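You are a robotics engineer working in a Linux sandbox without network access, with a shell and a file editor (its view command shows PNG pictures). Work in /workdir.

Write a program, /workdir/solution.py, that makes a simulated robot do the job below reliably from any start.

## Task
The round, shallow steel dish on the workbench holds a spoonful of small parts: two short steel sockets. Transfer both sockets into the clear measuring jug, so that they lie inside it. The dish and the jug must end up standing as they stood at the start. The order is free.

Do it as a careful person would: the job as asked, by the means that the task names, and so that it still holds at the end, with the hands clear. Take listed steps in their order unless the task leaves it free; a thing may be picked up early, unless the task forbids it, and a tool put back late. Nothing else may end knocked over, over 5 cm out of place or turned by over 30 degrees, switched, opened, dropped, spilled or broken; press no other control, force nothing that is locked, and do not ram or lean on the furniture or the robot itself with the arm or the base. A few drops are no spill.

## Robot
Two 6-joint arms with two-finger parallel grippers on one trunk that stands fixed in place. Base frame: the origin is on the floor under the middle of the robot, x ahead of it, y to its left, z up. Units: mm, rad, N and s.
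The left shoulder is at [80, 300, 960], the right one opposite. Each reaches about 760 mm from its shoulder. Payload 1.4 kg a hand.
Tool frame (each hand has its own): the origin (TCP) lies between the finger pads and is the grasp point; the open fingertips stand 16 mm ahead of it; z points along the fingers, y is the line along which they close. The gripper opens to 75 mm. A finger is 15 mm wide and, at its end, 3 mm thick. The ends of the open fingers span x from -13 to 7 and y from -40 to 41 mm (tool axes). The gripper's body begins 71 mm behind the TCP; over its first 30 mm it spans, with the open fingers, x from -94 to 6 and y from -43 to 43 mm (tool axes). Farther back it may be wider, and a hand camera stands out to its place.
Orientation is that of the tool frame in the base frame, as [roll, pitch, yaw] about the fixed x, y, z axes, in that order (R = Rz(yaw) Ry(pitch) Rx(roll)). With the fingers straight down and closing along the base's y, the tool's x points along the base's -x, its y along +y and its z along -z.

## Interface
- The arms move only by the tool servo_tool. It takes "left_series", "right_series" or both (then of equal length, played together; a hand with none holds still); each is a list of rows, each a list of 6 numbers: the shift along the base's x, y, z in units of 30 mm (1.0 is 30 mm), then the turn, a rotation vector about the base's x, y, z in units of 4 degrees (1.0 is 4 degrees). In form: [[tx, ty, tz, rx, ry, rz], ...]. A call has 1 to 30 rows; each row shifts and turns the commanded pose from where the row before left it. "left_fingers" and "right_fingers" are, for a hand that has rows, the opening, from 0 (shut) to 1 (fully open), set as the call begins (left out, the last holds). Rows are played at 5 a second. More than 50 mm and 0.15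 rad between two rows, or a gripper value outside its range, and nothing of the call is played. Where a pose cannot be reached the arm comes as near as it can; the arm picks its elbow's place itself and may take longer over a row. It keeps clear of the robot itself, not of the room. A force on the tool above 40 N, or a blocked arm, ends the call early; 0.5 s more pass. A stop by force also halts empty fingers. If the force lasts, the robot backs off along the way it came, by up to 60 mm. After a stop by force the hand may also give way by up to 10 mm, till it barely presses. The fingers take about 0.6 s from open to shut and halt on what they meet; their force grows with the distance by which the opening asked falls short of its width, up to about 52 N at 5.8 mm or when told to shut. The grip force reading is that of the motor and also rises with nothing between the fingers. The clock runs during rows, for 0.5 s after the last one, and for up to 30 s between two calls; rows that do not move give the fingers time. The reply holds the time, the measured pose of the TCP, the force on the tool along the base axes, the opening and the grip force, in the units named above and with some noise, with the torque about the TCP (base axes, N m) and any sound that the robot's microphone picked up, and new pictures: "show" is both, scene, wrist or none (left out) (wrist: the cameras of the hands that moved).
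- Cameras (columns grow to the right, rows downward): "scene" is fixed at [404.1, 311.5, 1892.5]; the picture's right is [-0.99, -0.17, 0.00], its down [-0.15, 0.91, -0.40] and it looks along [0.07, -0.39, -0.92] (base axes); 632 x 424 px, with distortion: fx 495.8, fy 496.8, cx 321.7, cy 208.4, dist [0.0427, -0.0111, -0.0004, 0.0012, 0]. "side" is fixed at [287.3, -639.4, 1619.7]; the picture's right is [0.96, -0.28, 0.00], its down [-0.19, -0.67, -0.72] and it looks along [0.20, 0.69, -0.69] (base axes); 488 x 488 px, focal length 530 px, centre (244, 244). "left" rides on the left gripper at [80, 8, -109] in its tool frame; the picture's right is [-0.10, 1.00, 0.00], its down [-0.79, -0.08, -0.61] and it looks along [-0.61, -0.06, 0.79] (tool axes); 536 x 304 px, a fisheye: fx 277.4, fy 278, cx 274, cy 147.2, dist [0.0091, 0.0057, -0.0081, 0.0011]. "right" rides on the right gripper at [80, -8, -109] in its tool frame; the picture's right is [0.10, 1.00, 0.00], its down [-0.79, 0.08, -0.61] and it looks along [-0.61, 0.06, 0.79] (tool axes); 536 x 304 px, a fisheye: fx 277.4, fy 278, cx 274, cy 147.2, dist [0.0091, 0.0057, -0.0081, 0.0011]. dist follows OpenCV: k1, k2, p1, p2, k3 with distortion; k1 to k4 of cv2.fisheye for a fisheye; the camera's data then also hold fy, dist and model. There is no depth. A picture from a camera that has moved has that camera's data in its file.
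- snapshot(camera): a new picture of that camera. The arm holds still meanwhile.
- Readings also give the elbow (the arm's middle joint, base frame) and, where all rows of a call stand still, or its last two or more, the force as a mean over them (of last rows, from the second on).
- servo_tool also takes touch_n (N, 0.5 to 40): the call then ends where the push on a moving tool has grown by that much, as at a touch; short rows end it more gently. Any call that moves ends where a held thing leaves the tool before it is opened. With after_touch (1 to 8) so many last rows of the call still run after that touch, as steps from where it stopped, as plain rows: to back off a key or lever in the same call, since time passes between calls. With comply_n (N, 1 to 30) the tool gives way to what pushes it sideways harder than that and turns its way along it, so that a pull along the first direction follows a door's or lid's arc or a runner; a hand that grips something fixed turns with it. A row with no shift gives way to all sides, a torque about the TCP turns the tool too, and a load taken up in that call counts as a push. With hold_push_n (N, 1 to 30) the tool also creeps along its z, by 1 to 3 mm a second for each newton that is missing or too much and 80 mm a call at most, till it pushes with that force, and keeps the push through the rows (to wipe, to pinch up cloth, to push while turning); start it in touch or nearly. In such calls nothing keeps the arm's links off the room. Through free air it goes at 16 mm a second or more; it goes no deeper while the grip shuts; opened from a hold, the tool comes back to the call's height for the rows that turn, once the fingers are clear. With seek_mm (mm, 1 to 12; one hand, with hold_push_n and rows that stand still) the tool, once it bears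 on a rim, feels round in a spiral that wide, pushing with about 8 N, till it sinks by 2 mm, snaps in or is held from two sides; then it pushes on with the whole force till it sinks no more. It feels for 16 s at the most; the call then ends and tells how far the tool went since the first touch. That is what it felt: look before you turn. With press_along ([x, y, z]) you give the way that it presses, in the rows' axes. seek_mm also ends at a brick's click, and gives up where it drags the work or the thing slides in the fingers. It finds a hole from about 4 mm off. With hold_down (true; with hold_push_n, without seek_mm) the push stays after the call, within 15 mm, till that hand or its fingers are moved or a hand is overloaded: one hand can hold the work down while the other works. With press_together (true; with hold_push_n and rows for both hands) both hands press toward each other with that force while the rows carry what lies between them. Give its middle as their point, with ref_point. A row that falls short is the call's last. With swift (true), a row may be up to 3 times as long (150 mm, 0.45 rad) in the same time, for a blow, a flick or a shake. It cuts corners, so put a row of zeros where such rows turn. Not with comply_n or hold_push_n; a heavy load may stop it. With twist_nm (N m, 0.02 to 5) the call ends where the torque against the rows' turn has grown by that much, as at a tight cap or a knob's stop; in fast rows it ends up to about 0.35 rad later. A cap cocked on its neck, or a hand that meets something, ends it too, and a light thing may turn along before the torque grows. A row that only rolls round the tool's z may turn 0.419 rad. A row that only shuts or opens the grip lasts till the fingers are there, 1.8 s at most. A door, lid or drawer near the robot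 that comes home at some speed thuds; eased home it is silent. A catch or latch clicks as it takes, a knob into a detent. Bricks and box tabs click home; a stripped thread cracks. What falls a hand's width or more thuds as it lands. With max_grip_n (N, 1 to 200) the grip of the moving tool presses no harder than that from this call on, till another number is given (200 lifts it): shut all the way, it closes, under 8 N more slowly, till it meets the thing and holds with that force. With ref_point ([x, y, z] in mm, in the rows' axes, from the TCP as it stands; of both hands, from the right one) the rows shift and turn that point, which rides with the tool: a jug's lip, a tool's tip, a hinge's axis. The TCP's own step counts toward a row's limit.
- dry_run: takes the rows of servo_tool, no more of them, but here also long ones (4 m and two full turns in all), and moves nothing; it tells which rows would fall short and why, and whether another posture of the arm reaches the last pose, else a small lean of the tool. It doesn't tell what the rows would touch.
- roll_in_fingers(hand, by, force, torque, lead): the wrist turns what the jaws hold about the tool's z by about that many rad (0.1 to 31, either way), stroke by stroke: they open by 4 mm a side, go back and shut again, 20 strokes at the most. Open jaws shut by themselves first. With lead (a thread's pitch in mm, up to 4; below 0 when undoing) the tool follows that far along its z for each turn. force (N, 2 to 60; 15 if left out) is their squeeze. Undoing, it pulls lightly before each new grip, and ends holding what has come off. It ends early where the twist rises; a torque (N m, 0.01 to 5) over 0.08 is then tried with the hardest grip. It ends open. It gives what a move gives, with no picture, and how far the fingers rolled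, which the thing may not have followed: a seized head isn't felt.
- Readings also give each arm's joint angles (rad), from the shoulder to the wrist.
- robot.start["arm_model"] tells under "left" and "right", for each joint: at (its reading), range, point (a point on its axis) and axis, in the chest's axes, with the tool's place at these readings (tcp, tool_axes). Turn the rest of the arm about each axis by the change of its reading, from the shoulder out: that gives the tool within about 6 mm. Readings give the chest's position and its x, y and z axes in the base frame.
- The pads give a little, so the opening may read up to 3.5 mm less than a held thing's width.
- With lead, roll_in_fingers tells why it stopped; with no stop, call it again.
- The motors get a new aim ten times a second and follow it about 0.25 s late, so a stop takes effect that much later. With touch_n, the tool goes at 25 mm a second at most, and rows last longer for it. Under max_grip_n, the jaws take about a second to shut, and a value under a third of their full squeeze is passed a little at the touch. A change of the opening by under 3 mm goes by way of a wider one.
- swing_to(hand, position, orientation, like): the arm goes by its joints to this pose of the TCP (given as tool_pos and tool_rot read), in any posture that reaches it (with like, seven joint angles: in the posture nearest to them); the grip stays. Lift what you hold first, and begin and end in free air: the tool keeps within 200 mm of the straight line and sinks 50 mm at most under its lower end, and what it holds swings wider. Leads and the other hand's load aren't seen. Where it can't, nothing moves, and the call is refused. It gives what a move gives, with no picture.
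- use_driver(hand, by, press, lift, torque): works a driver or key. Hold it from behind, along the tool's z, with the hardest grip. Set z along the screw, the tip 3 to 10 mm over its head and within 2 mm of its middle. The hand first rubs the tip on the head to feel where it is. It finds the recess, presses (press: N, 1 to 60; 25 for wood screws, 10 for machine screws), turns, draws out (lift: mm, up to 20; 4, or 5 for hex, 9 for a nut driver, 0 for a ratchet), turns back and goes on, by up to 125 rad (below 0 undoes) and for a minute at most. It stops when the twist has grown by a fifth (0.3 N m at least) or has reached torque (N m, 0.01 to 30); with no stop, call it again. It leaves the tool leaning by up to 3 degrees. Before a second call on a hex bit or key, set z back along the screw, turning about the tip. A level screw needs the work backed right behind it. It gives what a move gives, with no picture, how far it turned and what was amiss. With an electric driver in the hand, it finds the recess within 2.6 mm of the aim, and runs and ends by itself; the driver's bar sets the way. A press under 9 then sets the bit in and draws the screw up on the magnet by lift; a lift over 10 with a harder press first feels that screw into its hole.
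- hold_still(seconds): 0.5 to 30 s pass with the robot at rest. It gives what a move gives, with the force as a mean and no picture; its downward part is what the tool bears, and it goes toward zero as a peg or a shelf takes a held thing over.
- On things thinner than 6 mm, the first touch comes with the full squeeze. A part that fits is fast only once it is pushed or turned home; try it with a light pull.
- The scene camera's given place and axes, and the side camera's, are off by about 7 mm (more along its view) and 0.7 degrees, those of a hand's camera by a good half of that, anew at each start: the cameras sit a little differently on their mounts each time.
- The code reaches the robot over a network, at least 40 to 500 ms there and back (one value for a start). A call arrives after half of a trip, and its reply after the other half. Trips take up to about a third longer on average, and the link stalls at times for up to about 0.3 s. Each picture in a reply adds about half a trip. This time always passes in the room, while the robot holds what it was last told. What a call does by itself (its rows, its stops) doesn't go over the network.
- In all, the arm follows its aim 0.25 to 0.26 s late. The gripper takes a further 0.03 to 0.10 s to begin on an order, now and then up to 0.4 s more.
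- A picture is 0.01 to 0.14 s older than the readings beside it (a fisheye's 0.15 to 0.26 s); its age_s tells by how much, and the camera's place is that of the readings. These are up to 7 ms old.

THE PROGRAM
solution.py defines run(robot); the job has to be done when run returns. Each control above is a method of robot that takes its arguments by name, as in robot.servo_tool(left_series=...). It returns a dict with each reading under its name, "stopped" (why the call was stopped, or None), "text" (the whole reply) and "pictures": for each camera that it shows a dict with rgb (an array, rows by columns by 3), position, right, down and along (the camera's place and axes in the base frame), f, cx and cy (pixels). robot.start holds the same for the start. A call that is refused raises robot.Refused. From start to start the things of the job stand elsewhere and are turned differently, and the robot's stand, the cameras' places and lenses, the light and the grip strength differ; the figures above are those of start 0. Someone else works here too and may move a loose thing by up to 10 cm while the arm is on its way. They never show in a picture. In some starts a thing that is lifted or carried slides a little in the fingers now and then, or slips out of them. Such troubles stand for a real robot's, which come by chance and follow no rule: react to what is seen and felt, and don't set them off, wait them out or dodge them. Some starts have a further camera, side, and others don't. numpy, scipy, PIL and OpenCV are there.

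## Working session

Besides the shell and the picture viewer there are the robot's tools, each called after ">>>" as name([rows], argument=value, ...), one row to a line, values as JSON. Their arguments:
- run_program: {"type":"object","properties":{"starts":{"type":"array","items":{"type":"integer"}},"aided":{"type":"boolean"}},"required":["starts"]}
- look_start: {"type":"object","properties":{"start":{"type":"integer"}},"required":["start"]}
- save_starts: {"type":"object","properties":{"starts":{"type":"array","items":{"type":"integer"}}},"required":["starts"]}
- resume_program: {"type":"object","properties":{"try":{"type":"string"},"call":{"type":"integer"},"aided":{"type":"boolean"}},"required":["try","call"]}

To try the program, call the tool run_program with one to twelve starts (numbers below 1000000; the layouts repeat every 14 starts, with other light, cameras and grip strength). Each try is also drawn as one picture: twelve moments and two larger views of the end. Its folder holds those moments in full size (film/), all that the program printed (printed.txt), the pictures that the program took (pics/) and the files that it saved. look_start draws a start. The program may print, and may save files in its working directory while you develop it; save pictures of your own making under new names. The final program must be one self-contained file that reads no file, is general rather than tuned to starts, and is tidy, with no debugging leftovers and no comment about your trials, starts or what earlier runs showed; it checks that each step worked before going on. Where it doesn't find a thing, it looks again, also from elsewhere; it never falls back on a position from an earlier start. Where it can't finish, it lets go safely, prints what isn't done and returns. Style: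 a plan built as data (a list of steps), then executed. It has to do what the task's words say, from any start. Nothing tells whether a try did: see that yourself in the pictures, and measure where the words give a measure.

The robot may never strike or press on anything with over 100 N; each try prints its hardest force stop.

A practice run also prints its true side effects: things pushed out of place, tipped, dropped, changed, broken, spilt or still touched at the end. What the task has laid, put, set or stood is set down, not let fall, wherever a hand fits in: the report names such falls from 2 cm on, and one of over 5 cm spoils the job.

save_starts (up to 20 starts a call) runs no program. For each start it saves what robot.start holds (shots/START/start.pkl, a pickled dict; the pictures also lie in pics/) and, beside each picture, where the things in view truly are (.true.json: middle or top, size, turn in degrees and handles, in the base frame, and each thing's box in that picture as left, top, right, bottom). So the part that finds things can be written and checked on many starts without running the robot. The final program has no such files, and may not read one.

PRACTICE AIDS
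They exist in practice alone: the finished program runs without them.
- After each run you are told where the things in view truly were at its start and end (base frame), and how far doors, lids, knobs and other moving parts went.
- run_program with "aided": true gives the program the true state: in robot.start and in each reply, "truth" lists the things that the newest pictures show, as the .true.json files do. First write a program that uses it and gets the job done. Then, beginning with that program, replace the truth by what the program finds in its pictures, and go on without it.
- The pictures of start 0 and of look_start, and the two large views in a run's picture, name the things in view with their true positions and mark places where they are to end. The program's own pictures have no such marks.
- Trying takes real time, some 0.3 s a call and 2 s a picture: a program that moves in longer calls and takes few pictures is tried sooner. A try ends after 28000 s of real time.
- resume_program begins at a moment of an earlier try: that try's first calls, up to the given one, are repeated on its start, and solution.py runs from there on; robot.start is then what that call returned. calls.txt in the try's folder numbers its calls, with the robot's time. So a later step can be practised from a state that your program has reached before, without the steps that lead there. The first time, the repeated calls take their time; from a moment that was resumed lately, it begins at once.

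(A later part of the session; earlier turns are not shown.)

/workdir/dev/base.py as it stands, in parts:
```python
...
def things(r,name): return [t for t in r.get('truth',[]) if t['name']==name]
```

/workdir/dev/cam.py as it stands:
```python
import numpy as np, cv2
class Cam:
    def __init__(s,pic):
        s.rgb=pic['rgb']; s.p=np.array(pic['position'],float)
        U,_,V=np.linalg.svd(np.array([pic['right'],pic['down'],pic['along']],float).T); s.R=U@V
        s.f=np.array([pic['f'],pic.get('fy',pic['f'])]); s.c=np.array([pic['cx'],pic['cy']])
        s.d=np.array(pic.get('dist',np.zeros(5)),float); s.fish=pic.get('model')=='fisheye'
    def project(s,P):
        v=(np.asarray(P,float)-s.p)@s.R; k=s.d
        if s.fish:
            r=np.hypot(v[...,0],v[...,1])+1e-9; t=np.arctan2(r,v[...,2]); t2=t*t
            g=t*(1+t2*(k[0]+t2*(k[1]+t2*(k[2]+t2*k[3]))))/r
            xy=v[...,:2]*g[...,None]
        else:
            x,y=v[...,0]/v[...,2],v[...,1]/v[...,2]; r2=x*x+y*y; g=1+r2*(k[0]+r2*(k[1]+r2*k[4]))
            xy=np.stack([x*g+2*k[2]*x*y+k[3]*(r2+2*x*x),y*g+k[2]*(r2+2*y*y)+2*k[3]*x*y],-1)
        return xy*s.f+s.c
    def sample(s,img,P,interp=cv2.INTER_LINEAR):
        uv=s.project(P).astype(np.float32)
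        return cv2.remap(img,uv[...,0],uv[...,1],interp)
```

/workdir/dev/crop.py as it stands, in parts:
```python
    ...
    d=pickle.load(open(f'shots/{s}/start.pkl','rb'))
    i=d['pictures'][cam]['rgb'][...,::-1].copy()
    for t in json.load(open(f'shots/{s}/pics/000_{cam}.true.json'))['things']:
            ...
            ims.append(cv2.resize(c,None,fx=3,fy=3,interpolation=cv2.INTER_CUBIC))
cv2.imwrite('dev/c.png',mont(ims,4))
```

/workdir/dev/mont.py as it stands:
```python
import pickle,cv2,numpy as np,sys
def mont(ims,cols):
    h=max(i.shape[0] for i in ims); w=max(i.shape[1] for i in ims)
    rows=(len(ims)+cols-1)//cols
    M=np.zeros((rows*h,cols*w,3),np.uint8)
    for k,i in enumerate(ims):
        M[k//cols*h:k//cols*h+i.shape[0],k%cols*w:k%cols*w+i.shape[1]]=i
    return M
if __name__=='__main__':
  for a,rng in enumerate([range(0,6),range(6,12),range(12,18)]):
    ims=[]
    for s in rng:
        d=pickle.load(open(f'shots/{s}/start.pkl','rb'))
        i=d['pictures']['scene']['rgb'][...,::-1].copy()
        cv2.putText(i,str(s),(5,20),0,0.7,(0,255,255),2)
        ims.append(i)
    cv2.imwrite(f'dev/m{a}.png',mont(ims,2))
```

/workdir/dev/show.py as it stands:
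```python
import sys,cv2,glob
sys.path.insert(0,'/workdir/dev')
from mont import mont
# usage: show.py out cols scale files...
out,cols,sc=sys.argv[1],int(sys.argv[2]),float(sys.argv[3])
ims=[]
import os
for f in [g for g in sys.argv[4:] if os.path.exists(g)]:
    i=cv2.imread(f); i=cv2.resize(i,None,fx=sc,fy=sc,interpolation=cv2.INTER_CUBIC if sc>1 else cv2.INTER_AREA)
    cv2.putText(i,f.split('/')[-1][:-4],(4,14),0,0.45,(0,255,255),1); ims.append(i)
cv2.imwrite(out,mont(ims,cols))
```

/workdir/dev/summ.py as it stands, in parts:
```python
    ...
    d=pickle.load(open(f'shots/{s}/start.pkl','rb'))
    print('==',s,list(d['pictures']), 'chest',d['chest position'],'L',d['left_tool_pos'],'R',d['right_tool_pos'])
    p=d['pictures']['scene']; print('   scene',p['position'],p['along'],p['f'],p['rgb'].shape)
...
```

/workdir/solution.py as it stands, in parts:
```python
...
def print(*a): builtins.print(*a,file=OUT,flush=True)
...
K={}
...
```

>>> run_program(starts=[2,4,6,7,8,9,10,11,12,13,15,17], aided=true)

```text
start 2: the program ran to its end; ended at 81 s after 31 calls; force stops 0; side effects: none; picture: runs/006_start2/film.png
truly, at the start (base frame, mm): socket middle [610.0, 39.0, 908.0], turned -180.0 degrees; measuring jug middle [563.0, -251.0, 952.0], turned -5.0 degrees; socket middle [610.0, 89.0, 908.0], turned -180.0 degrees; vernier caliper middle [645.0, 450.0, 882.0], turned -90.0 degrees; steel parts dish middle [620.0, 64.0, 901.0], turned 180.0 degrees; caliper slide middle [655.0, 516.0, 884.0], slid to 20.0 (shut 0.0, open 150.0); left workbench drawer middle [745.0, 505.0, 755.0], slid to 0.0 (shut 0.0, open 565.0); parts scale tare button middle [840.0, 265.0, 899.0], slid to -0.0 (shut 0.0, open 2.0)
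truly, at the end (base frame, mm): socket middle [554.0, -236.0, 895.0], turned 158.0 degrees; measuring jug middle [560.0, -248.0, 952.0], turned -13.0 degrees; socket middle [555.0, -273.0, 894.0], turned 140.0 degrees; caliper slide middle [655.0, 516.0, 884.0], slid to 20.0 (shut 0.0, open 150.0); vernier caliper middle [645.0, 450.0, 882.0], turned -90.0 degrees
truly, parts that move: caliper slide slides from 0 (shut) to 150 (open) mm: 20 at the start, 20 to 20 on the way, 20 at the end; left workbench drawer slides from 0 (shut) to 565 (open) mm: 0 at the start, 0 to 0 on the way, 0 at the end; parts scale tare button slides from 0 (shut) to 2 (open) mm: -0 at the start, -0 to -0 on the way, -0 at the end; middle workbench drawer slides from 0 (shut) to 565 (open) mm: 0 at the start, 0 to 0 on the way, 0 at the end

start 4: the program ran to its end; ended at 85 s after 31 calls; force stops 0; side effects: none; picture: runs/006_start4/film.png
truly, at the start (base frame, mm): socket middle [589.0, 95.0, 908.0], turned -180.0 degrees; measuring jug middle [612.0, -165.0, 952.0], turned 178.0 degrees; socket middle [589.0, 145.0, 908.0], turned -180.0 degrees; steel parts dish middle [599.0, 120.0, 901.0], turned 180.0 degrees; vernier caliper middle [695.0, 450.0, 882.0], turned -90.0 degrees; caliper slide middle [705.0, 516.0, 884.0], slid to 20.0 (shut 0.0, open 150.0); sanding block middle [805.0, -150.0, 895.0], turned -100.0 degrees
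truly, at the end (base frame, mm): socket middle [620.0, -136.0, 895.0], turned -158.0 degrees; measuring jug middle [613.0, -163.0, 952.0], turned 179.0 degrees; socket middle [640.0, -152.0, 894.0], turned 155.0 degrees; caliper slide middle [705.0, 516.0, 884.0], slid to 20.0 (shut 0.0, open 150.0); vernier caliper middle [695.0, 450.0, 882.0], turned -90.0 degrees
truly, parts that move: caliper slide slides from 0 (shut) to 150 (open) mm: 20 at the start, 20 to 20 on the way, 20 at the end; parts scale tare button slides from 0 (shut) to 2 (open) mm: -0 at the start, -0 to -0 on the way, -0 at the end; middle workbench drawer slides from 0 (shut) to 565 (open) mm: 0 at the start, 0 to 0 on the way, 0 at the end; left workbench drawer slides from 0 (shut) to 565 (open) mm: 0 at the start, 0 to 0 on the way, 0 at the end

start 6: the program ran to its end; ended at 77 s after 31 calls; force stops 0; side effects: none; picture: runs/006_start6/film.png
truly, at the start (base frame, mm): socket middle [618.0, 95.0, 908.0], turned -180.0 degrees; measuring jug middle [667.0, -123.0, 952.0], turned -87.0 degrees; socket middle [618.0, 145.0, 908.0], turned -180.0 degrees; steel parts dish middle [628.0, 120.0, 901.0], turned 180.0 degrees; vernier caliper middle [695.0, 450.0, 882.0], turned -90.0 degrees; caliper slide middle [705.0, 516.0, 884.0], slid to 20.0 (shut 0.0, open 150.0)
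truly, at the end (base frame, mm): socket middle [649.0, -78.0, 898.0], turned -33.0 degrees; measuring jug middle [667.0, -122.0, 952.0], turned -87.0 degrees; socket middle [637.0, -111.0, 894.0], turned 66.0 degrees
truly, parts that move: caliper slide slides from 0 (shut) to 150 (open) mm: 20 at the start, 20 to 20 on the way, 20 at the end; parts scale tare button slides from 0 (shut) to 2 (open) mm: -0 at the start, -0 to -0 on the way, -0 at the end; middle workbench drawer slides from 0 (shut) to 565 (open) mm: 0 at the start, 0 to 0 on the way, 0 at the end; left workbench drawer slides from 0 (shut) to 565 (open) mm: 0 at the start, 0 to 0 on the way, 0 at the end

start 7: the program ran to its end; ended at 77 s after 31 calls; force stops 0; side effects: none; picture: runs/006_start7/film.png
truly, at the start (base frame, mm): socket middle [610.0, 204.0, 908.0], turned -180.0 degrees; measuring jug middle [568.0, -111.0, 952.0], turned 152.0 degrees; socket middle [610.0, 254.0, 908.0], turned -180.0 degrees; steel parts dish middle [620.0, 229.0, 901.0], turned 180.0 degrees; vernier caliper middle [645.0, 500.0, 882.0], turned -90.0 degrees; caliper slide middle [655.0, 566.0, 884.0], slid to 20.0 (shut 0.0, open 150.0); parts scale tare button middle [840.0, 315.0, 899.0], slid to -0.0 (shut 0.0, open 2.0); middle workbench drawer middle [745.0, -50.0, 755.0], slid to 0.0 (shut 0.0, open 565.0)
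truly, at the end (base frame, mm): socket middle [557.0, -121.0, 895.0], turned 84.0 degrees; measuring jug middle [568.0, -109.0, 952.0], turned 151.0 degrees; socket middle [573.0, -88.0, 894.0], turned -146.0 degrees; vernier caliper middle [645.0, 500.0, 882.0], turned -90.0 degrees; caliper slide middle [655.0, 566.0, 884.0], slid to 20.0 (shut 0.0, open 150.0); steel parts dish middle [620.0, 229.0, 901.0], turned 180.0 degrees
truly, parts that move: caliper slide slides from 0 (shut) to 150 (open) mm: 20 at the start, 20 to 20 on the way, 20 at the end; parts scale tare button slides from 0 (shut) to 2 (open) mm: -0 at the start, -0 to -0 on the way, -0 at the end; middle workbench drawer slides from 0 (shut) to 565 (open) mm: 0 at the start, 0 to 0 on the way, 0 at the end; left workbench drawer slides from 0 (shut) to 565 (open) mm: 0 at the start, 0 to 0 on the way, 0 at the end

start 8: the program ran to its end; ended at 90 s after 33 calls; force stops 0; side effects: none; picture: runs/006_start8/film.png
truly, at the start (base frame, mm): socket middle [610.0, 219.0, 908.0], turned -180.0 degrees; measuring jug middle [588.0, -89.0, 952.0], turned 41.0 degrees; socket middle [610.0, 269.0, 908.0], turned -180.0 degrees; steel parts dish middle [620.0, 244.0, 901.0], turned 180.0 degrees; vernier caliper middle [645.0, 500.0, 882.0], turned -90.0 degrees; caliper slide middle [655.0, 566.0, 884.0], slid to 20.0 (shut 0.0, open 150.0); parts scale tare button middle [840.0, 315.0, 899.0], slid to -0.0 (shut 0.0, open 2.0); middle workbench drawer middle [745.0, -50.0, 755.0], slid to 0.0 (shut 0.0, open 565.0)
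truly, at the end (base frame, mm): socket middle [552.0, -105.0, 895.0], turned 90.0 degrees; measuring jug middle [588.0, -89.0, 952.0], turned 41.0 degrees; socket middle [607.0, -102.0, 894.0], turned 127.0 degrees; vernier caliper middle [645.0, 500.0, 882.0], turned -90.0 degrees; caliper slide middle [655.0, 566.0, 884.0], slid to 20.0 (shut 0.0, open 150.0); steel parts dish middle [620.0, 244.0, 901.0], turned -180.0 degrees
truly, parts that move: caliper slide slides from 0 (shut) to 150 (open) mm: 20 at the start, 20 to 20 on the way, 20 at the end; parts scale tare button slides from 0 (shut) to 2 (open) mm: -0 at the start, -0 to -0 on the way, -0 at the end; middle workbench drawer slides from 0 (shut) to 565 (open) mm: 0 at the start, 0 to 0 on the way, 0 at the end; left workbench drawer slides from 0 (shut) to 565 (open) mm: 0 at the start, 0 to 0 on the way, 0 at the end

start 9: the program ran to its end; ended at 76 s after 31 calls; force stops 0; side effects: none; picture: runs/006_start9/film.png
truly, at the start (base frame, mm): socket middle [610.0, 192.0, 908.0], turned -180.0 degrees; measuring jug middle [612.0, -13.0, 952.0], turned 20.0 degrees; socket middle [610.0, 242.0, 908.0], turned -180.0 degrees; steel parts dish middle [620.0, 217.0, 901.0], turned 180.0 degrees; vernier caliper middle [645.0, 500.0, 882.0], turned -90.0 degrees; caliper slide middle [655.0, 566.0, 884.0], slid to 20.0 (shut 0.0, open 150.0); parts scale tare button middle [840.0, 315.0, 899.0], slid to -0.0 (shut 0.0, open 2.0); middle workbench drawer middle [745.0, -50.0, 755.0], slid to 0.0 (shut 0.0, open 565.0)
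truly, at the end (base frame, mm): socket middle [573.0, -18.0, 895.0], turned 99.0 degrees; measuring jug middle [610.0, -11.0, 952.0], turned 20.0 degrees; socket middle [622.0, 0.0, 894.0], turned 111.0 degrees; vernier caliper middle [645.0, 500.0, 882.0], turned -90.0 degrees; caliper slide middle [655.0, 566.0, 884.0], slid to 20.0 (shut 0.0, open 150.0); steel parts dish middle [620.0, 217.0, 901.0], turned 180.0 degrees
truly, parts that move: caliper slide slides from 0 (shut) to 150 (open) mm: 20 at the start, 20 to 20 on the way, 20 at the end; parts scale tare button slides from 0 (shut) to 2 (open) mm: -0 at the start, -0 to -0 on the way, -0 at the end; middle workbench drawer slides from 0 (shut) to 565 (open) mm: 0 at the start, 0 to 0 on the way, 0 at the end; left workbench drawer slides from 0 (shut) to 565 (open) mm: 0 at the start, 0 to 0 on the way, 0 at the end

start 10: the program ran to its end; ended at 87 s after 31 calls; force stops 0; side effects: none; picture: runs/006_start10/film.png
truly, at the start (base frame, mm): socket middle [640.0, 95.0, 908.0], turned -180.0 degrees; measuring jug middle [616.0, -163.0, 952.0], turned 102.0 degrees; socket middle [640.0, 145.0, 908.0], turned -180.0 degrees; vernier caliper middle [645.0, 450.0, 882.0], turned -90.0 degrees; steel parts dish middle [650.0, 120.0, 901.0], turned 180.0 degrees; caliper slide middle [655.0, 516.0, 884.0], slid to 20.0 (shut 0.0, open 150.0); middle workbench drawer middle [745.0, -100.0, 755.0], slid to 0.0 (shut 0.0, open 565.0); left workbench drawer middle [745.0, 505.0, 755.0], slid to 0.0 (shut 0.0, open 565.0); parts scale tare button middle [840.0, 265.0, 899.0], slid to -0.0 (shut 0.0, open 2.0)
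truly, at the end (base frame, mm): socket middle [623.0, -151.0, 895.0], turned -125.0 degrees; measuring jug middle [616.0, -162.0, 952.0], turned 102.0 degrees; socket middle [590.0, -182.0, 894.0], turned 45.0 degrees; caliper slide middle [655.0, 516.0, 884.0], slid to 20.0 (shut 0.0, open 150.0); vernier caliper middle [645.0, 450.0, 882.0], turned -90.0 degrees
truly, parts that move: caliper slide slides from 0 (shut) to 150 (open) mm: 20 at the start, 20 to 20 on the way, 20 at the end; middle workbench drawer slides from 0 (shut) to 565 (open) mm: 0 at the start, 0 to 0 on the way, 0 at the end; left workbench drawer slides from 0 (shut) to 565 (open) mm: 0 at the start, 0 to 0 on the way, 0 at the end; parts scale tare button slides from 0 (shut) to 2 (open) mm: -0 at the start, -0 to -0 on the way, -0 at the end

start 11: the program ran to its end; ended at 82 s after 31 calls; force stops 0; side effects: none; picture: runs/006_start11/film.png
truly, at the start (base frame, mm): socket middle [610.0, 186.0, 908.0], turned -180.0 degrees; measuring jug middle [565.0, -49.0, 952.0], turned 18.0 degrees; socket middle [610.0, 236.0, 908.0], turned -180.0 degrees; steel parts dish middle [620.0, 211.0, 901.0], turned 180.0 degrees; vernier caliper middle [645.0, 500.0, 882.0], turned -90.0 degrees; caliper slide middle [655.0, 566.0, 884.0], slid to 20.0 (shut 0.0, open 150.0); parts scale tare button middle [840.0, 315.0, 899.0], slid to -0.0 (shut 0.0, open 2.0); middle workbench drawer middle [745.0, -50.0, 755.0], slid to 0.0 (shut 0.0, open 565.0)
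truly, at the end (base frame, mm): socket middle [570.0, -74.0, 895.0], turned -133.0 degrees; measuring jug middle [565.0, -50.0, 952.0], turned 18.0 degrees; socket middle [552.0, -55.0, 898.0], turned 147.0 degrees; vernier caliper middle [645.0, 500.0, 882.0], turned -90.0 degrees; caliper slide middle [655.0, 566.0, 884.0], slid to 20.0 (shut 0.0, open 150.0); steel parts dish middle [620.0, 211.0, 901.0], turned 180.0 degrees
truly, parts that move: caliper slide slides from 0 (shut) to 150 (open) mm: 20 at the start, 20 to 20 on the way, 20 at the end; parts scale tare button slides from 0 (shut) to 2 (open) mm: -0 at the start, -0 to -0 on the way, -0 at the end; middle workbench drawer slides from 0 (shut) to 565 (open) mm: 0 at the start, 0 to 0 on the way, 0 at the end; left workbench drawer slides from 0 (shut) to 565 (open) mm: 0 at the start, 0 to 0 on the way, 0 at the end

start 12: the program ran to its end; ended at 78 s after 31 calls; force stops 0; side effects: none; picture: runs/006_start12/film.png
truly, at the start (base frame, mm): socket middle [610.0, 190.0, 908.0], turned -180.0 degrees; measuring jug middle [575.0, -148.0, 952.0], turned -96.0 degrees; socket middle [610.0, 240.0, 908.0], turned -180.0 degrees; steel parts dish middle [620.0, 215.0, 901.0], turned 180.0 degrees; vernier caliper middle [645.0, 600.0, 882.0], turned -90.0 degrees; batch card middle [826.0, 220.0, 881.0], turned -85.0 degrees; middle workbench drawer middle [745.0, 50.0, 755.0], slid to 0.0 (shut 0.0, open 565.0); right workbench drawer middle [745.0, -555.0, 755.0], slid to 0.0 (shut 0.0, open 565.0); caliper slide middle [655.0, 666.0, 884.0], slid to 20.0 (shut 0.0, open 150.0)
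truly, at the end (base frame, mm): socket middle [563.0, -103.0, 895.0], turned 45.0 degrees; measuring jug middle [571.0, -143.0, 952.0], turned -100.0 degrees; socket middle [603.0, -131.0, 894.0], turned 114.0 degrees; steel parts dish middle [620.0, 215.0, 901.0], turned 180.0 degrees; vernier caliper middle [645.0, 600.0, 882.0], turned -90.0 degrees
truly, parts that move: middle workbench drawer slides from 0 (shut) to 565 (open) mm: 0 at the start, 0 to 0 on the way, 0 at the end; right workbench drawer slides from 0 (shut) to 565 (open) mm: 0 at the start, 0 to 0 on the way, 0 at the end; caliper slide slides from 0 (shut) to 150 (open) mm: 20 at the start, 20 to 20 on the way, 20 at the end; parts scale tare button slides from 0 (shut) to 2 (open) mm: -0 at the start, -0 to -0 on the way, -0 at the end

start 13: the program ran to its end; ended at 83 s after 31 calls; force stops 0; side effects: none; picture: runs/006_start13/film.png
truly, at the start (base frame, mm): socket middle [671.0, 145.0, 908.0], turned -180.0 degrees; measuring jug middle [683.0, -118.0, 952.0], turned -95.0 degrees; socket middle [671.0, 195.0, 908.0], turned -180.0 degrees; steel parts dish middle [681.0, 170.0, 901.0], turned 180.0 degrees; vernier caliper middle [645.0, 500.0, 882.0], turned -90.0 degrees; caliper slide middle [655.0, 566.0, 884.0], slid to 20.0 (shut 0.0, open 150.0); parts scale tare button middle [840.0, 315.0, 899.0], slid to -0.0 (shut 0.0, open 2.0); middle workbench drawer middle [745.0, -50.0, 755.0], slid to 0.0 (shut 0.0, open 565.0)
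truly, at the end (base frame, mm): socket middle [662.0, -94.0, 895.0], turned 42.0 degrees; measuring jug middle [683.0, -118.0, 952.0], turned -95.0 degrees; socket middle [701.0, -118.0, 894.0], turned 97.0 degrees; vernier caliper middle [645.0, 500.0, 882.0], turned -90.0 degrees; caliper slide middle [655.0, 566.0, 884.0], slid to 20.0 (shut 0.0, open 150.0)
truly, parts that move: caliper slide slides from 0 (shut) to 150 (open) mm: 20 at the start, 20 to 20 on the way, 20 at the end; parts scale tare button slides from 0 (shut) to 2 (open) mm: -0 at the start, -0 to -0 on the way, -0 at the end; middle workbench drawer slides from 0 (shut) to 565 (open) mm: 0 at the start, 0 to 0 on the way, 0 at the end; left workbench drawer slides from 0 (shut) to 565 (open) mm: 0 at the start, 0 to 0 on the way, 0 at the end

start 15: the program ran to its end; ended at 76 s after 31 calls; force stops 0; side effects: none; picture: runs/006_start15/film.png
truly, at the start (base frame, mm): socket middle [610.0, 189.0, 908.0], turned -180.0 degrees; measuring jug middle [639.0, -83.0, 952.0], turned 78.0 degrees; socket middle [610.0, 239.0, 908.0], turned -180.0 degrees; steel parts dish middle [620.0, 214.0, 901.0], turned 180.0 degrees; vernier caliper middle [645.0, 500.0, 882.0], turned -90.0 degrees; caliper slide middle [655.0, 566.0, 884.0], slid to 20.0 (shut 0.0, open 150.0); parts scale tare button middle [840.0, 315.0, 899.0], slid to -0.0 (shut 0.0, open 2.0); middle workbench drawer middle [745.0, -50.0, 755.0], slid to 0.0 (shut 0.0, open 565.0)
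truly, at the end (base frame, mm): socket middle [628.0, -70.0, 895.0], turned -110.0 degrees; measuring jug middle [639.0, -83.0, 952.0], turned 78.0 degrees; socket middle [617.0, -92.0, 895.0], turned -128.0 degrees; vernier caliper middle [645.0, 500.0, 882.0], turned -90.0 degrees; caliper slide middle [655.0, 566.0, 884.0], slid to 20.0 (shut 0.0, open 150.0); steel parts dish middle [620.0, 214.0, 901.0], turned 180.0 degrees
truly, parts that move: caliper slide slides from 0 (shut) to 150 (open) mm: 20 at the start, 20 to 20 on the way, 20 at the end; parts scale tare button slides from 0 (shut) to 2 (open) mm: -0 at the start, -0 to -0 on the way, -0 at the end; middle workbench drawer slides from 0 (shut) to 565 (open) mm: 0 at the start, 0 to 0 on the way, 0 at the end; left workbench drawer slides from 0 (shut) to 565 (open) mm: 0 at the start, 0 to 0 on the way, 0 at the end

start 17: the program ran to its end; ended at 77 s after 33 calls; force stops 0; side effects: none; picture: runs/006_start17/film.png
truly, at the start (base frame, mm): socket middle [586.0, 195.0, 908.0], turned -180.0 degrees; measuring jug middle [610.0, 33.0, 952.0], turned -34.0 degrees; socket middle [586.0, 245.0, 908.0], turned -180.0 degrees; steel parts dish middle [596.0, 220.0, 901.0], turned 180.0 degrees; vernier caliper middle [695.0, 550.0, 882.0], turned -90.0 degrees; caliper slide middle [705.0, 616.0, 884.0], slid to 20.0 (shut 0.0, open 150.0)
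truly, at the end (base frame, mm): socket middle [626.0, 36.0, 895.0], turned 86.0 degrees; measuring jug middle [610.0, 34.0, 952.0], turned -35.0 degrees; socket middle [593.0, 39.0, 898.0], turned 151.0 degrees; steel parts dish middle [596.0, 220.0, 901.0], turned -180.0 degrees
truly, parts that move: caliper slide slides from 0 (shut) to 150 (open) mm: 20 at the start, 20 to 20 on the way, 20 at the end; parts scale tare button slides from 0 (shut) to 2 (open) mm: -0 at the start, -0 to -0 on the way, -0 at the end; middle workbench drawer slides from 0 (shut) to 565 (open) mm: 0 at the start, 0 to 0 on the way, 0 at the end; left workbench drawer slides from 0 (shut) to 565 (open) mm: 0 at the start, 0 to 0 on the way, 0 at the end
```

```bash
cd /workdir; cat > dev/an1.py <<'E'
import sys,glob; sys.path.insert(0,'/workdir/dev')
from base import *
for d in sorted(glob.glob('runs/006_*'),key=lambda s:int(s.split('start')[1])):
    st,L=pickle.load(open(d+'/log.pkl','rb'))
    print(d)
    pj=things(st,'measuring jug')[0]['centre']; ps=[t['centre'] for t in things(st,'socket')]
    line=''
    for tag,name,p,R,r in L:
        if 'truth' not in r or name!='left': continue
        j=things(r,'measuring jug')
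        if j and np.linalg.norm(np.subtract(j[0]['centre'],pj))>0: line+=f" [jug {np.subtract(j[0]['centre'],pj)[:2]} by {tag}]"; pj=j[0]['centre']
        s=[t['centre'] for t in things(r,'socket')]
        if tag in('lookA','lookB','near','at') and len(s)==len(ps) and np.abs(np.subtract(s,ps)).max()>1: line+=f" [SOCKET {np.subtract(s,ps).ravel()} by {tag} tcp {r['left_tool_pos']}]"
        ps=s
        if tag in('lift','prejug','jug','lower'):
            tp=np.array(r['left_tool_pos']); Rm=Rot.from_euler('xyz',r['left_tool_rot']).as_matrix()
            c=min(s,key=lambda c:np.linalg.norm(c-tp)); line+=f" {tag[:3]}{np.round((c-tp)@Rm).astype(int)}"
        if tag=='back': print('  ',line); line=''
E
python3 dev/an1.py
```

```text
runs/006_start2
    [SOCKET [0. 0. 0. 0. 2. 0.] by at tcp [606.3, 40.2, 923.7]] lif[ 5  5 14] pre[ 7  7 16] jug[18  4 12] low[19  5 13] [jug [-2.  1.] by open]
    lif[ 4  1 16] pre[ 8  6 16] jug[19  5 14] low[19  6 16] [jug [-1.  2.] by open]
runs/006_start4
    [SOCKET [ 0.  0.  0.  9.  3. -4.] by at tcp [586.2, 95.1, 922.3]] lif[ 6  9 15] pre[ 9 13 17] jug[56 15 17] low[-10  16  13] [jug [1. 2.] by open] [jug [ 0. -1.] by out]
    lif[ 3  5 19] pre[11 13 20] jug[71 14 20] low[-15  15  14] [jug [0. 1.] by open]
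runs/006_start6
    lif[ 2  0 12] pre[-1 -3 13] jug[-2 -6 11] low[-1 -5 11] [jug [0. 1.] by open]
    lif[ 6 -1 16] pre[ 2 -2 17] jug[ 2 -5 16] low[ 3 -3 16]
runs/006_start7
    lif[ 2  3 10] pre[ 5  3 10] jug[ 7  4 11] low[ 8  5 12] [jug [0. 1.] by open]
    lif[ 1  2 11] pre[ 5  3 12] jug[10  6 14] low[11  6 14] [jug [0. 1.] by open]
runs/006_start8
    lif[ 2 -1 12] pre[-2 -8 14] jug[-3 -9 10] low[ -3 -10  11]
    [SOCKET [  0.   0.   0.  21. -44.   0.] by near tcp [590.8, 268.3, 949.7]] lif[ 2 -1 12] pre[-3 -8 15] jug[ -3 -10  11] low[ -3 -10  12]
runs/006_start9
    lif[ 3  1 15] pre[ 1  8 15] jug[11  7 19] low[ 9  6 20] [jug [-1.  1.] by open]
    lif[ 3  0 13] pre[ 3  9 14] jug[15  7 17] low[12  6 19] [jug [-1.  1.] by open]
runs/006_start10
    lif[2 2 9] pre[ 2  1 10] jug[ 7  0 10] low[ 8  0 10] [jug [0. 1.] by open]
    lif[ 3  0 10] pre[ 3  1 10] jug[9 1 9] low[10  1 10]
runs/006_start11
    lif[ 1  2 14] pre[ 7  1 23] jug[ 9  0 23] low[10  1 24] [jug [ 0. -1.] by open]
    lif[ 4 -1 12] pre[ 5  1 14] jug[ 7  0 15] low[ 8  0 16]
runs/006_start12
    [SOCKET [0. 0. 0. 1. 2. 0.] by at tcp [604.8, 191.9, 920.7]] lif[ 1  8 14] pre[ 4 13 14] jug[13 16 15] low[13 15 16] [jug [-3.  3.] by open] [jug [ 1. -1.] by out]
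    lif[ 3  2 13] pre[10 12 15] jug[19 15 18] low[18 15 20] [jug [-2.  3.] by open]
runs/006_start13
    lif[ 5  2 12] pre[ 5  0 12] jug[ 6  0 10] low[ 7  0 10]
    lif[ 5  0 14] pre[ 6 -1 14] jug[ 7  1 12] low[ 8  1 12]
runs/006_start15
    lif[ 5 -2 11] pre[-2 -8 13] jug[ -1 -10  11] low[ -1 -11  12]
    lif[ 4 -3 11] pre[-1 -8 12] jug[ -2 -11  10] low[ -1 -11  11]
runs/006_start17
    [SOCKET [30.  4.  0.  0.  0.  0.] by lookB tcp [547.6, 204.1, 973.7]] lif[ 3 -1 13] pre[ 4  0 13] jug[ 4  1 12] low[ 6  2 13] [jug [0. 1.] by open]
    lif[ 3 -1 13] pre[ 4  0 12] jug[ 4  2 11] low[ 5  1 12]
```

```bash
cd /workdir; cat > dev/data.py <<'E'
import pickle,glob,json,os,numpy as np
def _T(lst,K):
    for n in('socket','measuring jug','steel parts dish'):
        t=[x for x in lst if x['name']==n]
        if t and (n!='socket' or len(t)==2): K[n]=t
def unpack(K):
    j=K['measuring jug'][0]; a=np.radians(j['yaw'])
    return dict(dish=np.array(K['steel parts dish'][0]['centre']),jug=np.array(j['centre'])-15*np.array([np.cos(a),np.sin(a),0]),yaw=a,socks=[(np.array(t['centre']),t.get('tilt'),t['yaw']) for t in K['socket']])
def shots():
    for s in sorted(int(x) for x in os.listdir('/workdir/shots')):
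        d=pickle.load(open(f'/workdir/shots/{s}/start.pkl','rb')); K={}
        for f in glob.glob(f'/workdir/shots/{s}/pics/*.true.json'): _T(json.load(open(f))['things'],K)
        if len(K)==3: yield s,d,unpack(K)
def runs(pat='00[56]_*'):
    for d in sorted(glob.glob('/workdir/runs/'+pat),key=lambda s:int(s.split('start')[1])):
        st,L=pickle.load(open(d+'/log.pkl','rb')); K={}; _T(st['truth'],K); out=[]
        for tag,name,p,R,r in L:
            _T(r.get('truth',[]),K); out.append((tag,name,r,unpack(K)))
        if len(L)>8: yield int(d.split('start')[1]),st,out
E
python3 - <<'E'
import sys; sys.path.insert(0,'/workdir/dev')
from cam import *; from data import *; from mont import mont
ims=[]
for s,st,L in runs():
    tag,_,r,T=L[3]
    c=Cam(r['pictures']['scene'])
    a=np.arange(-95,95,.95)
    for name,z in(('dish',908),('jug',885)):
        X,Y=np.meshgrid(-a,-a,indexing='ij'); P=np.stack([X+T[name][0],Y+T[name][1],X*0+z],-1)
        im=c.sample(c.rgb,P,cv2.INTER_CUBIC)[...,::-1].copy(); cv2.putText(im,str(s),(2,14),0,.5,(0,255,255)); cv2.drawMarker(im,(100,100),(0,255,0),0,6); ims.append(im)
cv2.imwrite('dev/c.png',mont(ims,6))
E
```

```text
(no output)
```

>>> save_starts(starts=[20,21,22,23,24,25,26,27,28,29,30,31,32,33,34,35,36,37,38,39])

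```text
shots/20: start.pkl, pics/000_scene.true.json, pics/000_right.true.json, pics/000_left.true.json, pics/000_side.true.json
shots/21: start.pkl, pics/000_scene.true.json, pics/000_right.true.json, pics/000_left.true.json, pics/000_side.true.json
shots/22: start.pkl, pics/000_scene.true.json, pics/000_right.true.json, pics/000_left.true.json, pics/000_side.true.json
shots/23: start.pkl, pics/000_scene.true.json, pics/000_right.true.json, pics/000_left.true.json, pics/000_side.true.json
shots/24: start.pkl, pics/000_scene.true.json, pics/000_right.true.json, pics/000_left.true.json, pics/000_side.true.json
shots/25: start.pkl, pics/000_scene.true.json, pics/000_right.true.json, pics/000_left.true.json, pics/000_side.true.json
shots/26: start.pkl, pics/000_scene.true.json, pics/000_right.true.json, pics/000_left.true.json, pics/000_side.true.json
shots/27: start.pkl, pics/000_scene.true.json, pics/000_right.true.json, pics/000_left.true.json, pics/000_side.true.json
shots/28: start.pkl, pics/000_scene.true.json, pics/000_right.true.json, pics/000_left.true.json, pics/000_side.true.json
shots/29: start.pkl, pics/000_scene.true.json, pics/000_right.true.json, pics/000_left.true.json, pics/000_side.true.json
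shots/30: start.pkl, pics/000_scene.true.json, pics/000_right.true.json, pics/000_left.true.json, pics/000_side.true.json
shots/31: start.pkl, pics/000_scene.true.json, pics/000_right.true.json, pics/000_left.true.json, pics/000_side.true.json
shots/32: start.pkl, pics/000_scene.true.json, pics/000_right.true.json, pics/000_left.true.json, pics/000_side.true.json
shots/33: start.pkl, pics/000_scene.true.json, pics/000_right.true.json, pics/000_left.true.json, pics/000_side.true.json
shots/34: start.pkl, pics/000_scene.true.json, pics/000_right.true.json, pics/000_left.true.json, pics/000_side.true.json
shots/35: start.pkl, pics/000_scene.true.json, pics/000_right.true.json, pics/000_left.true.json, pics/000_side.true.json
shots/36: start.pkl, pics/000_scene.true.json, pics/000_right.true.json, pics/000_left.true.json, pics/000_side.true.json
shots/37: start.pkl, pics/000_scene.true.json, pics/000_right.true.json, pics/000_left.true.json, pics/000_side.true.json
shots/38: start.pkl, pics/000_scene.true.json, pics/000_right.true.json, pics/000_left.true.json, pics/000_side.true.json
shots/39: start.pkl, pics/000_scene.true.json, pics/000_right.true.json, pics/000_left.true.json, pics/000_side.true.json
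```

View /workdir/dev/c.png

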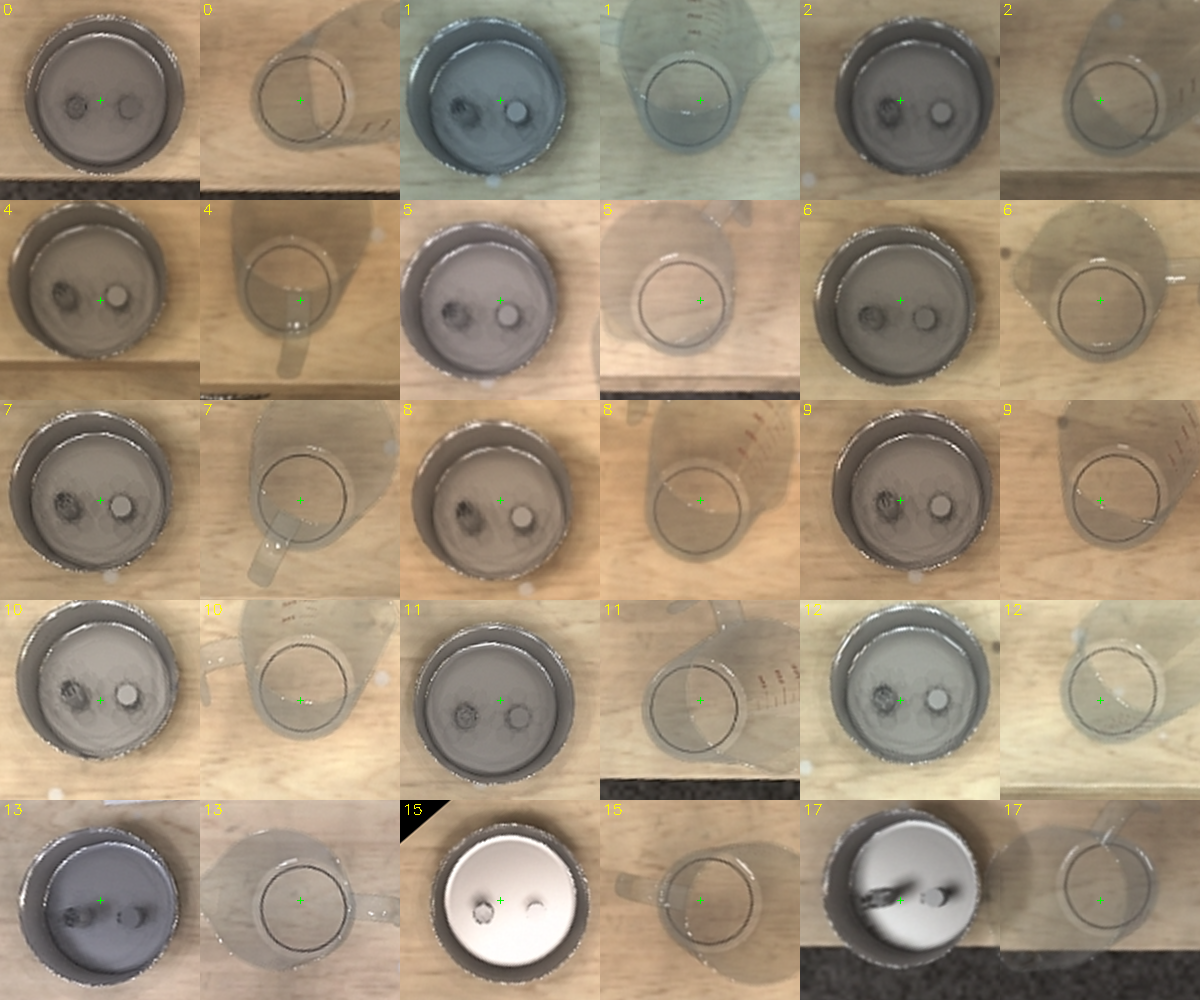

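```bash
cd /workdir; python3 - <<'E'
import sys; sys.path.insert(0,'/workdir/dev')
from cam import *; from data import *; from mont import mont
ims=[]
for s,st,L in runs():
    if s not in(0,4,8,13,15,17): continue
    for want in('lookA','lookB','near','prejug'):
        tag,_,r,T=[l for l in L if l[0]==want][0]
        c=Cam(r['pictures']['left']); im=c.rgb[...,::-1].copy()
        a=np.linspace(0,2*np.pi,24)
        cen,rad,z=(T['dish'],74,922) if want!='prejug' else (T['jug'],59,1025)
        for u,v in c.project(np.c_[cen[0]+rad*np.cos(a),cen[1]+rad*np.sin(a),a*0+z]): cv2.circle(im,(int(u),int(v)),1,(0,255,0),-1)
        im=cv2.rotate(im[:200,105:455],cv2.ROTATE_180); cv2.putText(im,f'{s} {want}',(2,14),0,.5,(0,255,255)); ims.append(im)
cv2.imwrite('dev/c.png',mont(ims,4))
E
```

```text
(no output)
```

View /workdir/dev/c.png

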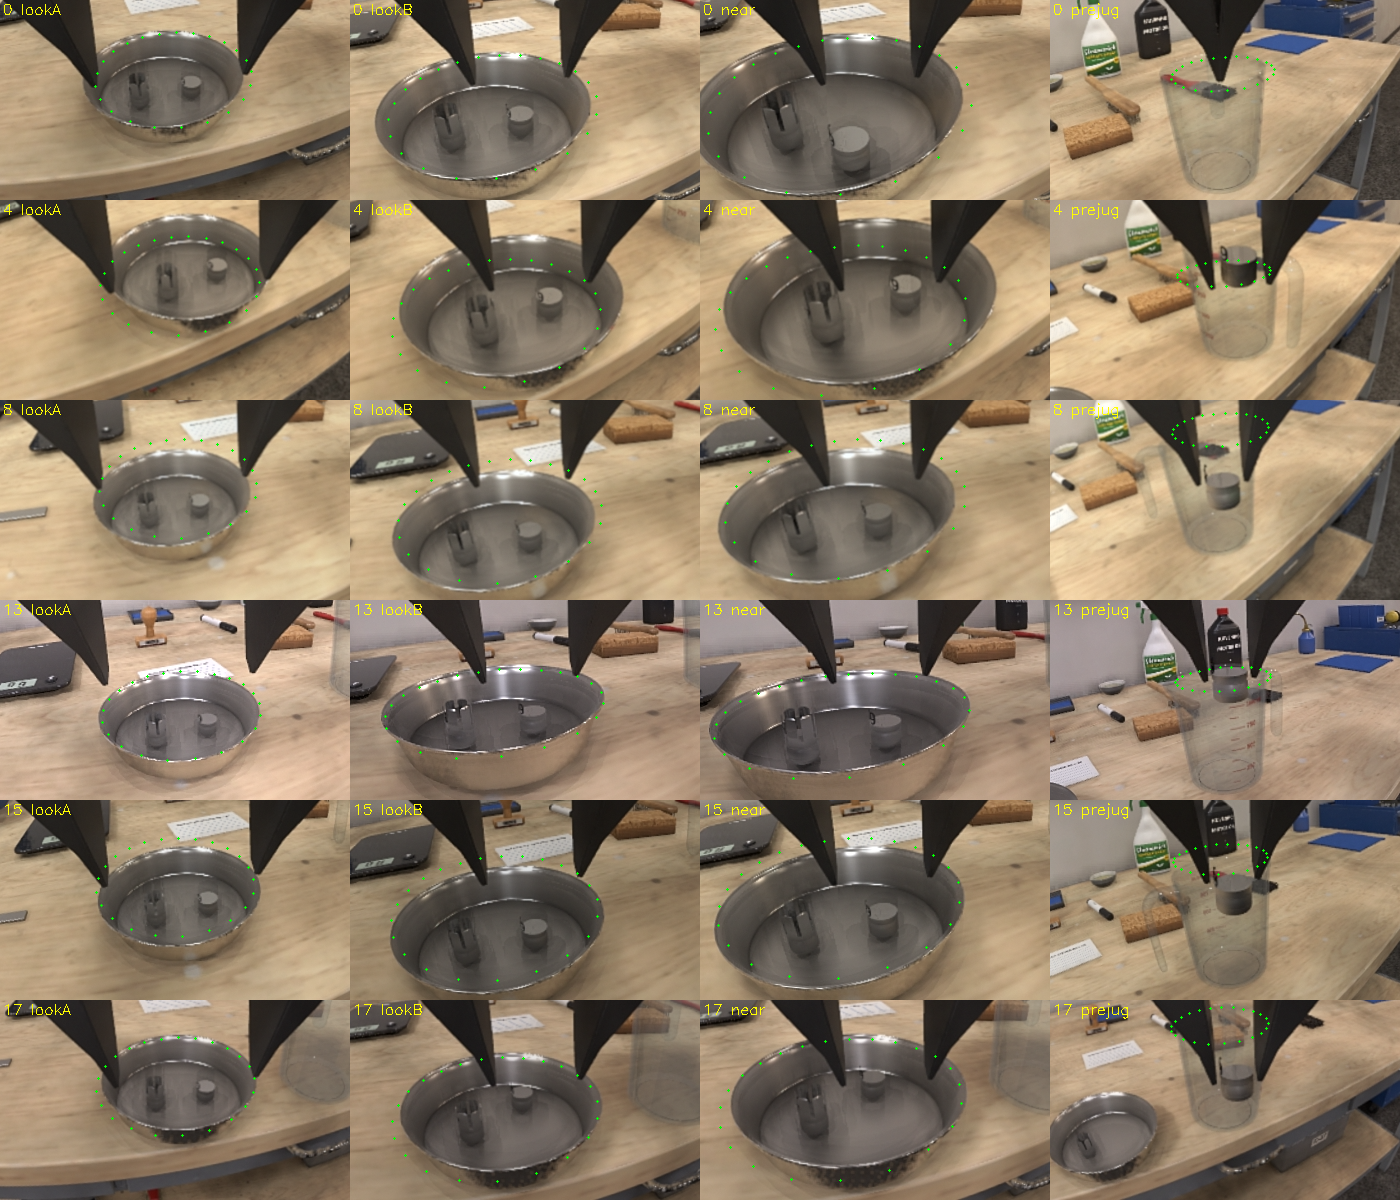

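```bash
cd /workdir; cat > dev/scene1.py <<'E'
import sys,time; sys.path.insert(0,'/workdir/dev')
from cam import *; from data import *
np.set_printoptions(precision=1,suppress=True,linewidth=160)
STEP=2.
XS=np.arange(380,900,STEP); YS=np.arange(-520,520,STEP)
def plan(cam,img,z):
    X,Y=np.meshgrid(XS,YS,indexing='ij'); uv=cam.project(np.stack([X,Y,X*0+z],-1)).astype(np.float32)
    return cv2.remap(img,uv[...,0],uv[...,1],cv2.INTER_LINEAR,borderMode=cv2.BORDER_REPLICATE)
def ring_vote(resp,radius,n=72):
    out=0
    for a in np.arange(n)*2*np.pi/n:
        c,s=np.cos(a),np.sin(a); r=resp(c,s)
        M=np.float32([[1,0,s*radius/STEP],[0,1,c*radius/STEP]])
        out=out+cv2.warpAffine(r,M,r.shape[::-1],flags=cv2.INTER_LINEAR|cv2.WARP_INVERSE_MAP)
    return out/n
def peaks(m,k=2,rad=15):
    m=m.copy(); o=[]
    for _ in range(k):
        i,j=np.unravel_index(m.argmax(),m.shape); o.append((np.array([XS[i],YS[j]]),float(m[i,j]))); m[max(0,i-rad):i+rad,max(0,j-rad):j+rad]=-9
    return o
def dish(cam,R=75):
    f=cam.rgb.astype(np.float32)+10
    w=cv2.GaussianBlur(plan(cam,np.log(f[...,0]/f[...,2]),922),(0,0),1.)
    gx,gy=np.gradient(w)
    return ring_vote(lambda c,s:np.tanh((gx*np.float32(c)+gy*np.float32(s))/.04),R)
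def jug(cam,R=41):
    f=np.log(cam.rgb.astype(np.float32).mean(2)+10)
    w=cv2.GaussianBlur(plan(cam,f,885),(0,0),.7)
    xx=cv2.Sobel(w,-1,0,2,ksize=1); yy=cv2.Sobel(w,-1,2,0,ksize=1); xy=cv2.Sobel(w,-1,1,1,ksize=3)/4
    return ring_vote(lambda c,s:np.tanh((xx*np.float32(c*c)+yy*np.float32(s*s)+xy*np.float32(2*c*s))/.05),R)
if __name__=='__main__':
    D=[(s,d['pictures']['scene'],T) for s,d,T in shots()]
    for R in(73,74,75,76,77): print('dish',R,np.mean([dish(Cam(p),R).max() for s,p,T in D[:12]]))
    for R in(39,40,41,42,43): print('jug',R,np.mean([jug(Cam(p),R).max() for s,p,T in D[:12]]))
    t=time.time()
    for s,p,T in D:
        c=Cam(p); d=peaks(dish(c)); j=peaks(jug(c))
        ed,ej=d[0][0]-T['dish'][:2],j[0][0]-T['jug'][:2]
        print(s,'dish',ed,'%.2f %.2f'%(d[0][1],d[1][1]),'jug',ej,'%.2f %.2f'%(j[0][1],j[1][1]),'rel',ej-ed)
    print((time.time()-t)/len(D))
E
python3 dev/scene1.py
```

```text
dish 73 0.7215249
dish 74 0.776444
dish 75 0.79658
dish 76 0.7841027
dish 77 0.73616534
jug 39 0.5068826
jug 40 0.7536967
jug 41 0.66010785
jug 42 0.39523447
jug 43 0.3254304
0 dish [ 4. -2.] 0.60 0.28 jug [ 0.8 -1.4] 0.74 0.42 rel [-3.2  0.6]
1 dish [ 0. 10.] 0.83 0.28 jug [-3.9 11.7] 0.50 0.36 rel [-3.9  1.7]
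2 dish [ -2. -14.] 0.84 0.25 jug [ -6.1 -12.3] 0.64 0.33 rel [-4.1  1.7]
3 dish [-4. -8.] 0.70 0.26 jug [-1.6 -7.4] 0.50 0.34 rel [2.4 0.6]
4 dish [13.  8.] 0.84 0.29 jug [11.  11.5] 0.60 0.32 rel [-2.   3.5]
5 dish [-4. 17.] 0.82 0.24 jug [-3.3 17.6] 0.60 0.34 rel [0.7 0.6]
6 dish [-6.  2.] 0.84 0.26 jug [-10.2  -2. ] 0.69 0.39 rel [-4.2 -4. ]
7 dish [4. 5.] 0.78 0.26 jug [ 0.8 -2. ] 0.73 0.33 rel [-3.2 -7. ]
8 dish [-6.  4.] 0.85 0.29 jug [-10.7   2.8] 0.67 0.39 rel [-4.7 -1.2]
9 dish [  4. -13.] 0.82 0.28 jug [  2.1 -15.9] 0.75 0.29 rel [-1.9 -2.9]
10 dish [16.  0.] 0.83 0.24 jug [10.9 -2.3] 0.73 0.31 rel [-5.1 -2.3]
11 dish [-6.  7.] 0.82 0.23 jug [-8.7  5.6] 0.77 0.31 rel [-2.7 -1.4]
12 dish [12. -9.] 0.83 0.27 jug [  7.4 -10.9] 0.66 0.34 rel [-4.6 -1.9]
13 dish [-7. -4.] 0.82 0.28 jug [-8.3 -2.9] 0.64 0.37 rel [-1.3  1.1]
14 dish [14.  2.] 0.78 0.32 jug [8.8 4.6] 0.59 0.31 rel [-5.2  2.6]
15 dish [ -2. -10.] 0.81 0.29 jug [-1.9 -8.3] 0.73 0.37 rel [0.1 1.7]
16 dish [-14.   6.] 0.82 0.24 jug [-14.1  11.7] 0.51 0.35 rel [-0.1  5.7]
17 dish [12. -6.] 0.61 0.19 jug [14.4 -7.4] 0.59 0.38 rel [ 2.4 -1.4]
18 dish [15. 20.] 0.81 0.21 jug [13.  21.5] 0.62 0.32 rel [-2.   1.5]
19 dish [-6.  1.] 0.78 0.25 jug [-5.3  3.6] 0.35 0.30 rel [0.7 2.6]
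20 dish [  4. -22.] 0.81 0.24 jug [  1.8 -24. ] 0.74 0.37 rel [-2.2 -2. ]
21 dish [-22.  -9.] 0.82 0.26 jug [-17.2 -14. ] 0.83 0.38 rel [ 4.8 -5. ]
22 dish [-12.  -6.] 0.83 0.33 jug [-8.7 -3.2] 0.52 0.39 rel [3.3 2.8]
23 dish [  8. -17.] 0.83 0.28 jug [  2.1 -15.9] 0.65 0.31 rel [-5.9  1.1]
24 dish [-2.  2.] 0.80 0.23 jug [-5.1  3.7] 0.77 0.34 rel [-3.1  1.7]
25 dish [ 176. -417.] 0.24 0.23 jug [3.3 7.6] 0.51 0.29 rel [-172.7  424.6]
26 dish [20. 17.] 0.85 0.31 jug [17.4 19.1] 0.54 0.34 rel [-2.6  2.1]
27 dish [-5. -8.] 0.83 0.23 jug [-4.3 -8.9] 0.75 0.33 rel [ 0.7 -0.9]
28 dish [ 6. -6.] 0.65 0.27 jug [-141.2  500.6] 0.37 0.33 rel [-147.2  506.6]
29 dish [-2. -4.] 0.80 0.26 jug [ 0.1 -2.3] 0.58 0.34 rel [2.1 1.7]
30 dish [0. 0.] 0.82 0.24 jug [ 3.9 -2.3] 0.75 0.34 rel [ 3.9 -2.3]
31 dish [18. 10.] 0.85 0.24 jug [16.4  8.6] 0.76 0.38 rel [-1.6 -1.4]
32 dish [19. 14.] 0.79 0.21 jug [15.  15.5] 0.57 0.35 rel [-4.   1.5]
33 dish [ -6. -15.] 0.73 0.35 jug [ -5.3 -14.4] 0.60 0.31 rel [0.7 0.6]
34 dish [ 0. -6.] 0.87 0.27 jug [-2.2 -6. ] 0.61 0.32 rel [-2.2  0. ]
35 dish [-6.  3.] 0.81 0.26 jug [-7.2  8. ] 0.44 0.32 rel [-1.2  5. ]
36 dish [ -4. -10.] 0.80 0.26 jug [ -0.7 -11.2] 0.61 0.42 rel [ 3.3 -1.2]
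37 dish [10.  3.] 0.82 0.26 jug [12.1  6.1] 0.57 0.33 rel [2.1 3.1]
38 dish [4. 2.] 0.82 0.29 jug [2.9 5.7] 0.64 0.32 rel [-1.1  3.7]
39 dish [-14.  11.] 0.77 0.31 jug [-14.7  13.6] 0.56 0.33 rel [-0.7  2.6]
0.21778929233551025
```

```bash
cd /workdir; python3 dev/show.py dev/c.png 2 1 shots/{25,28,19,35}/pics/000_scene.png
```

```text
(no output)
```

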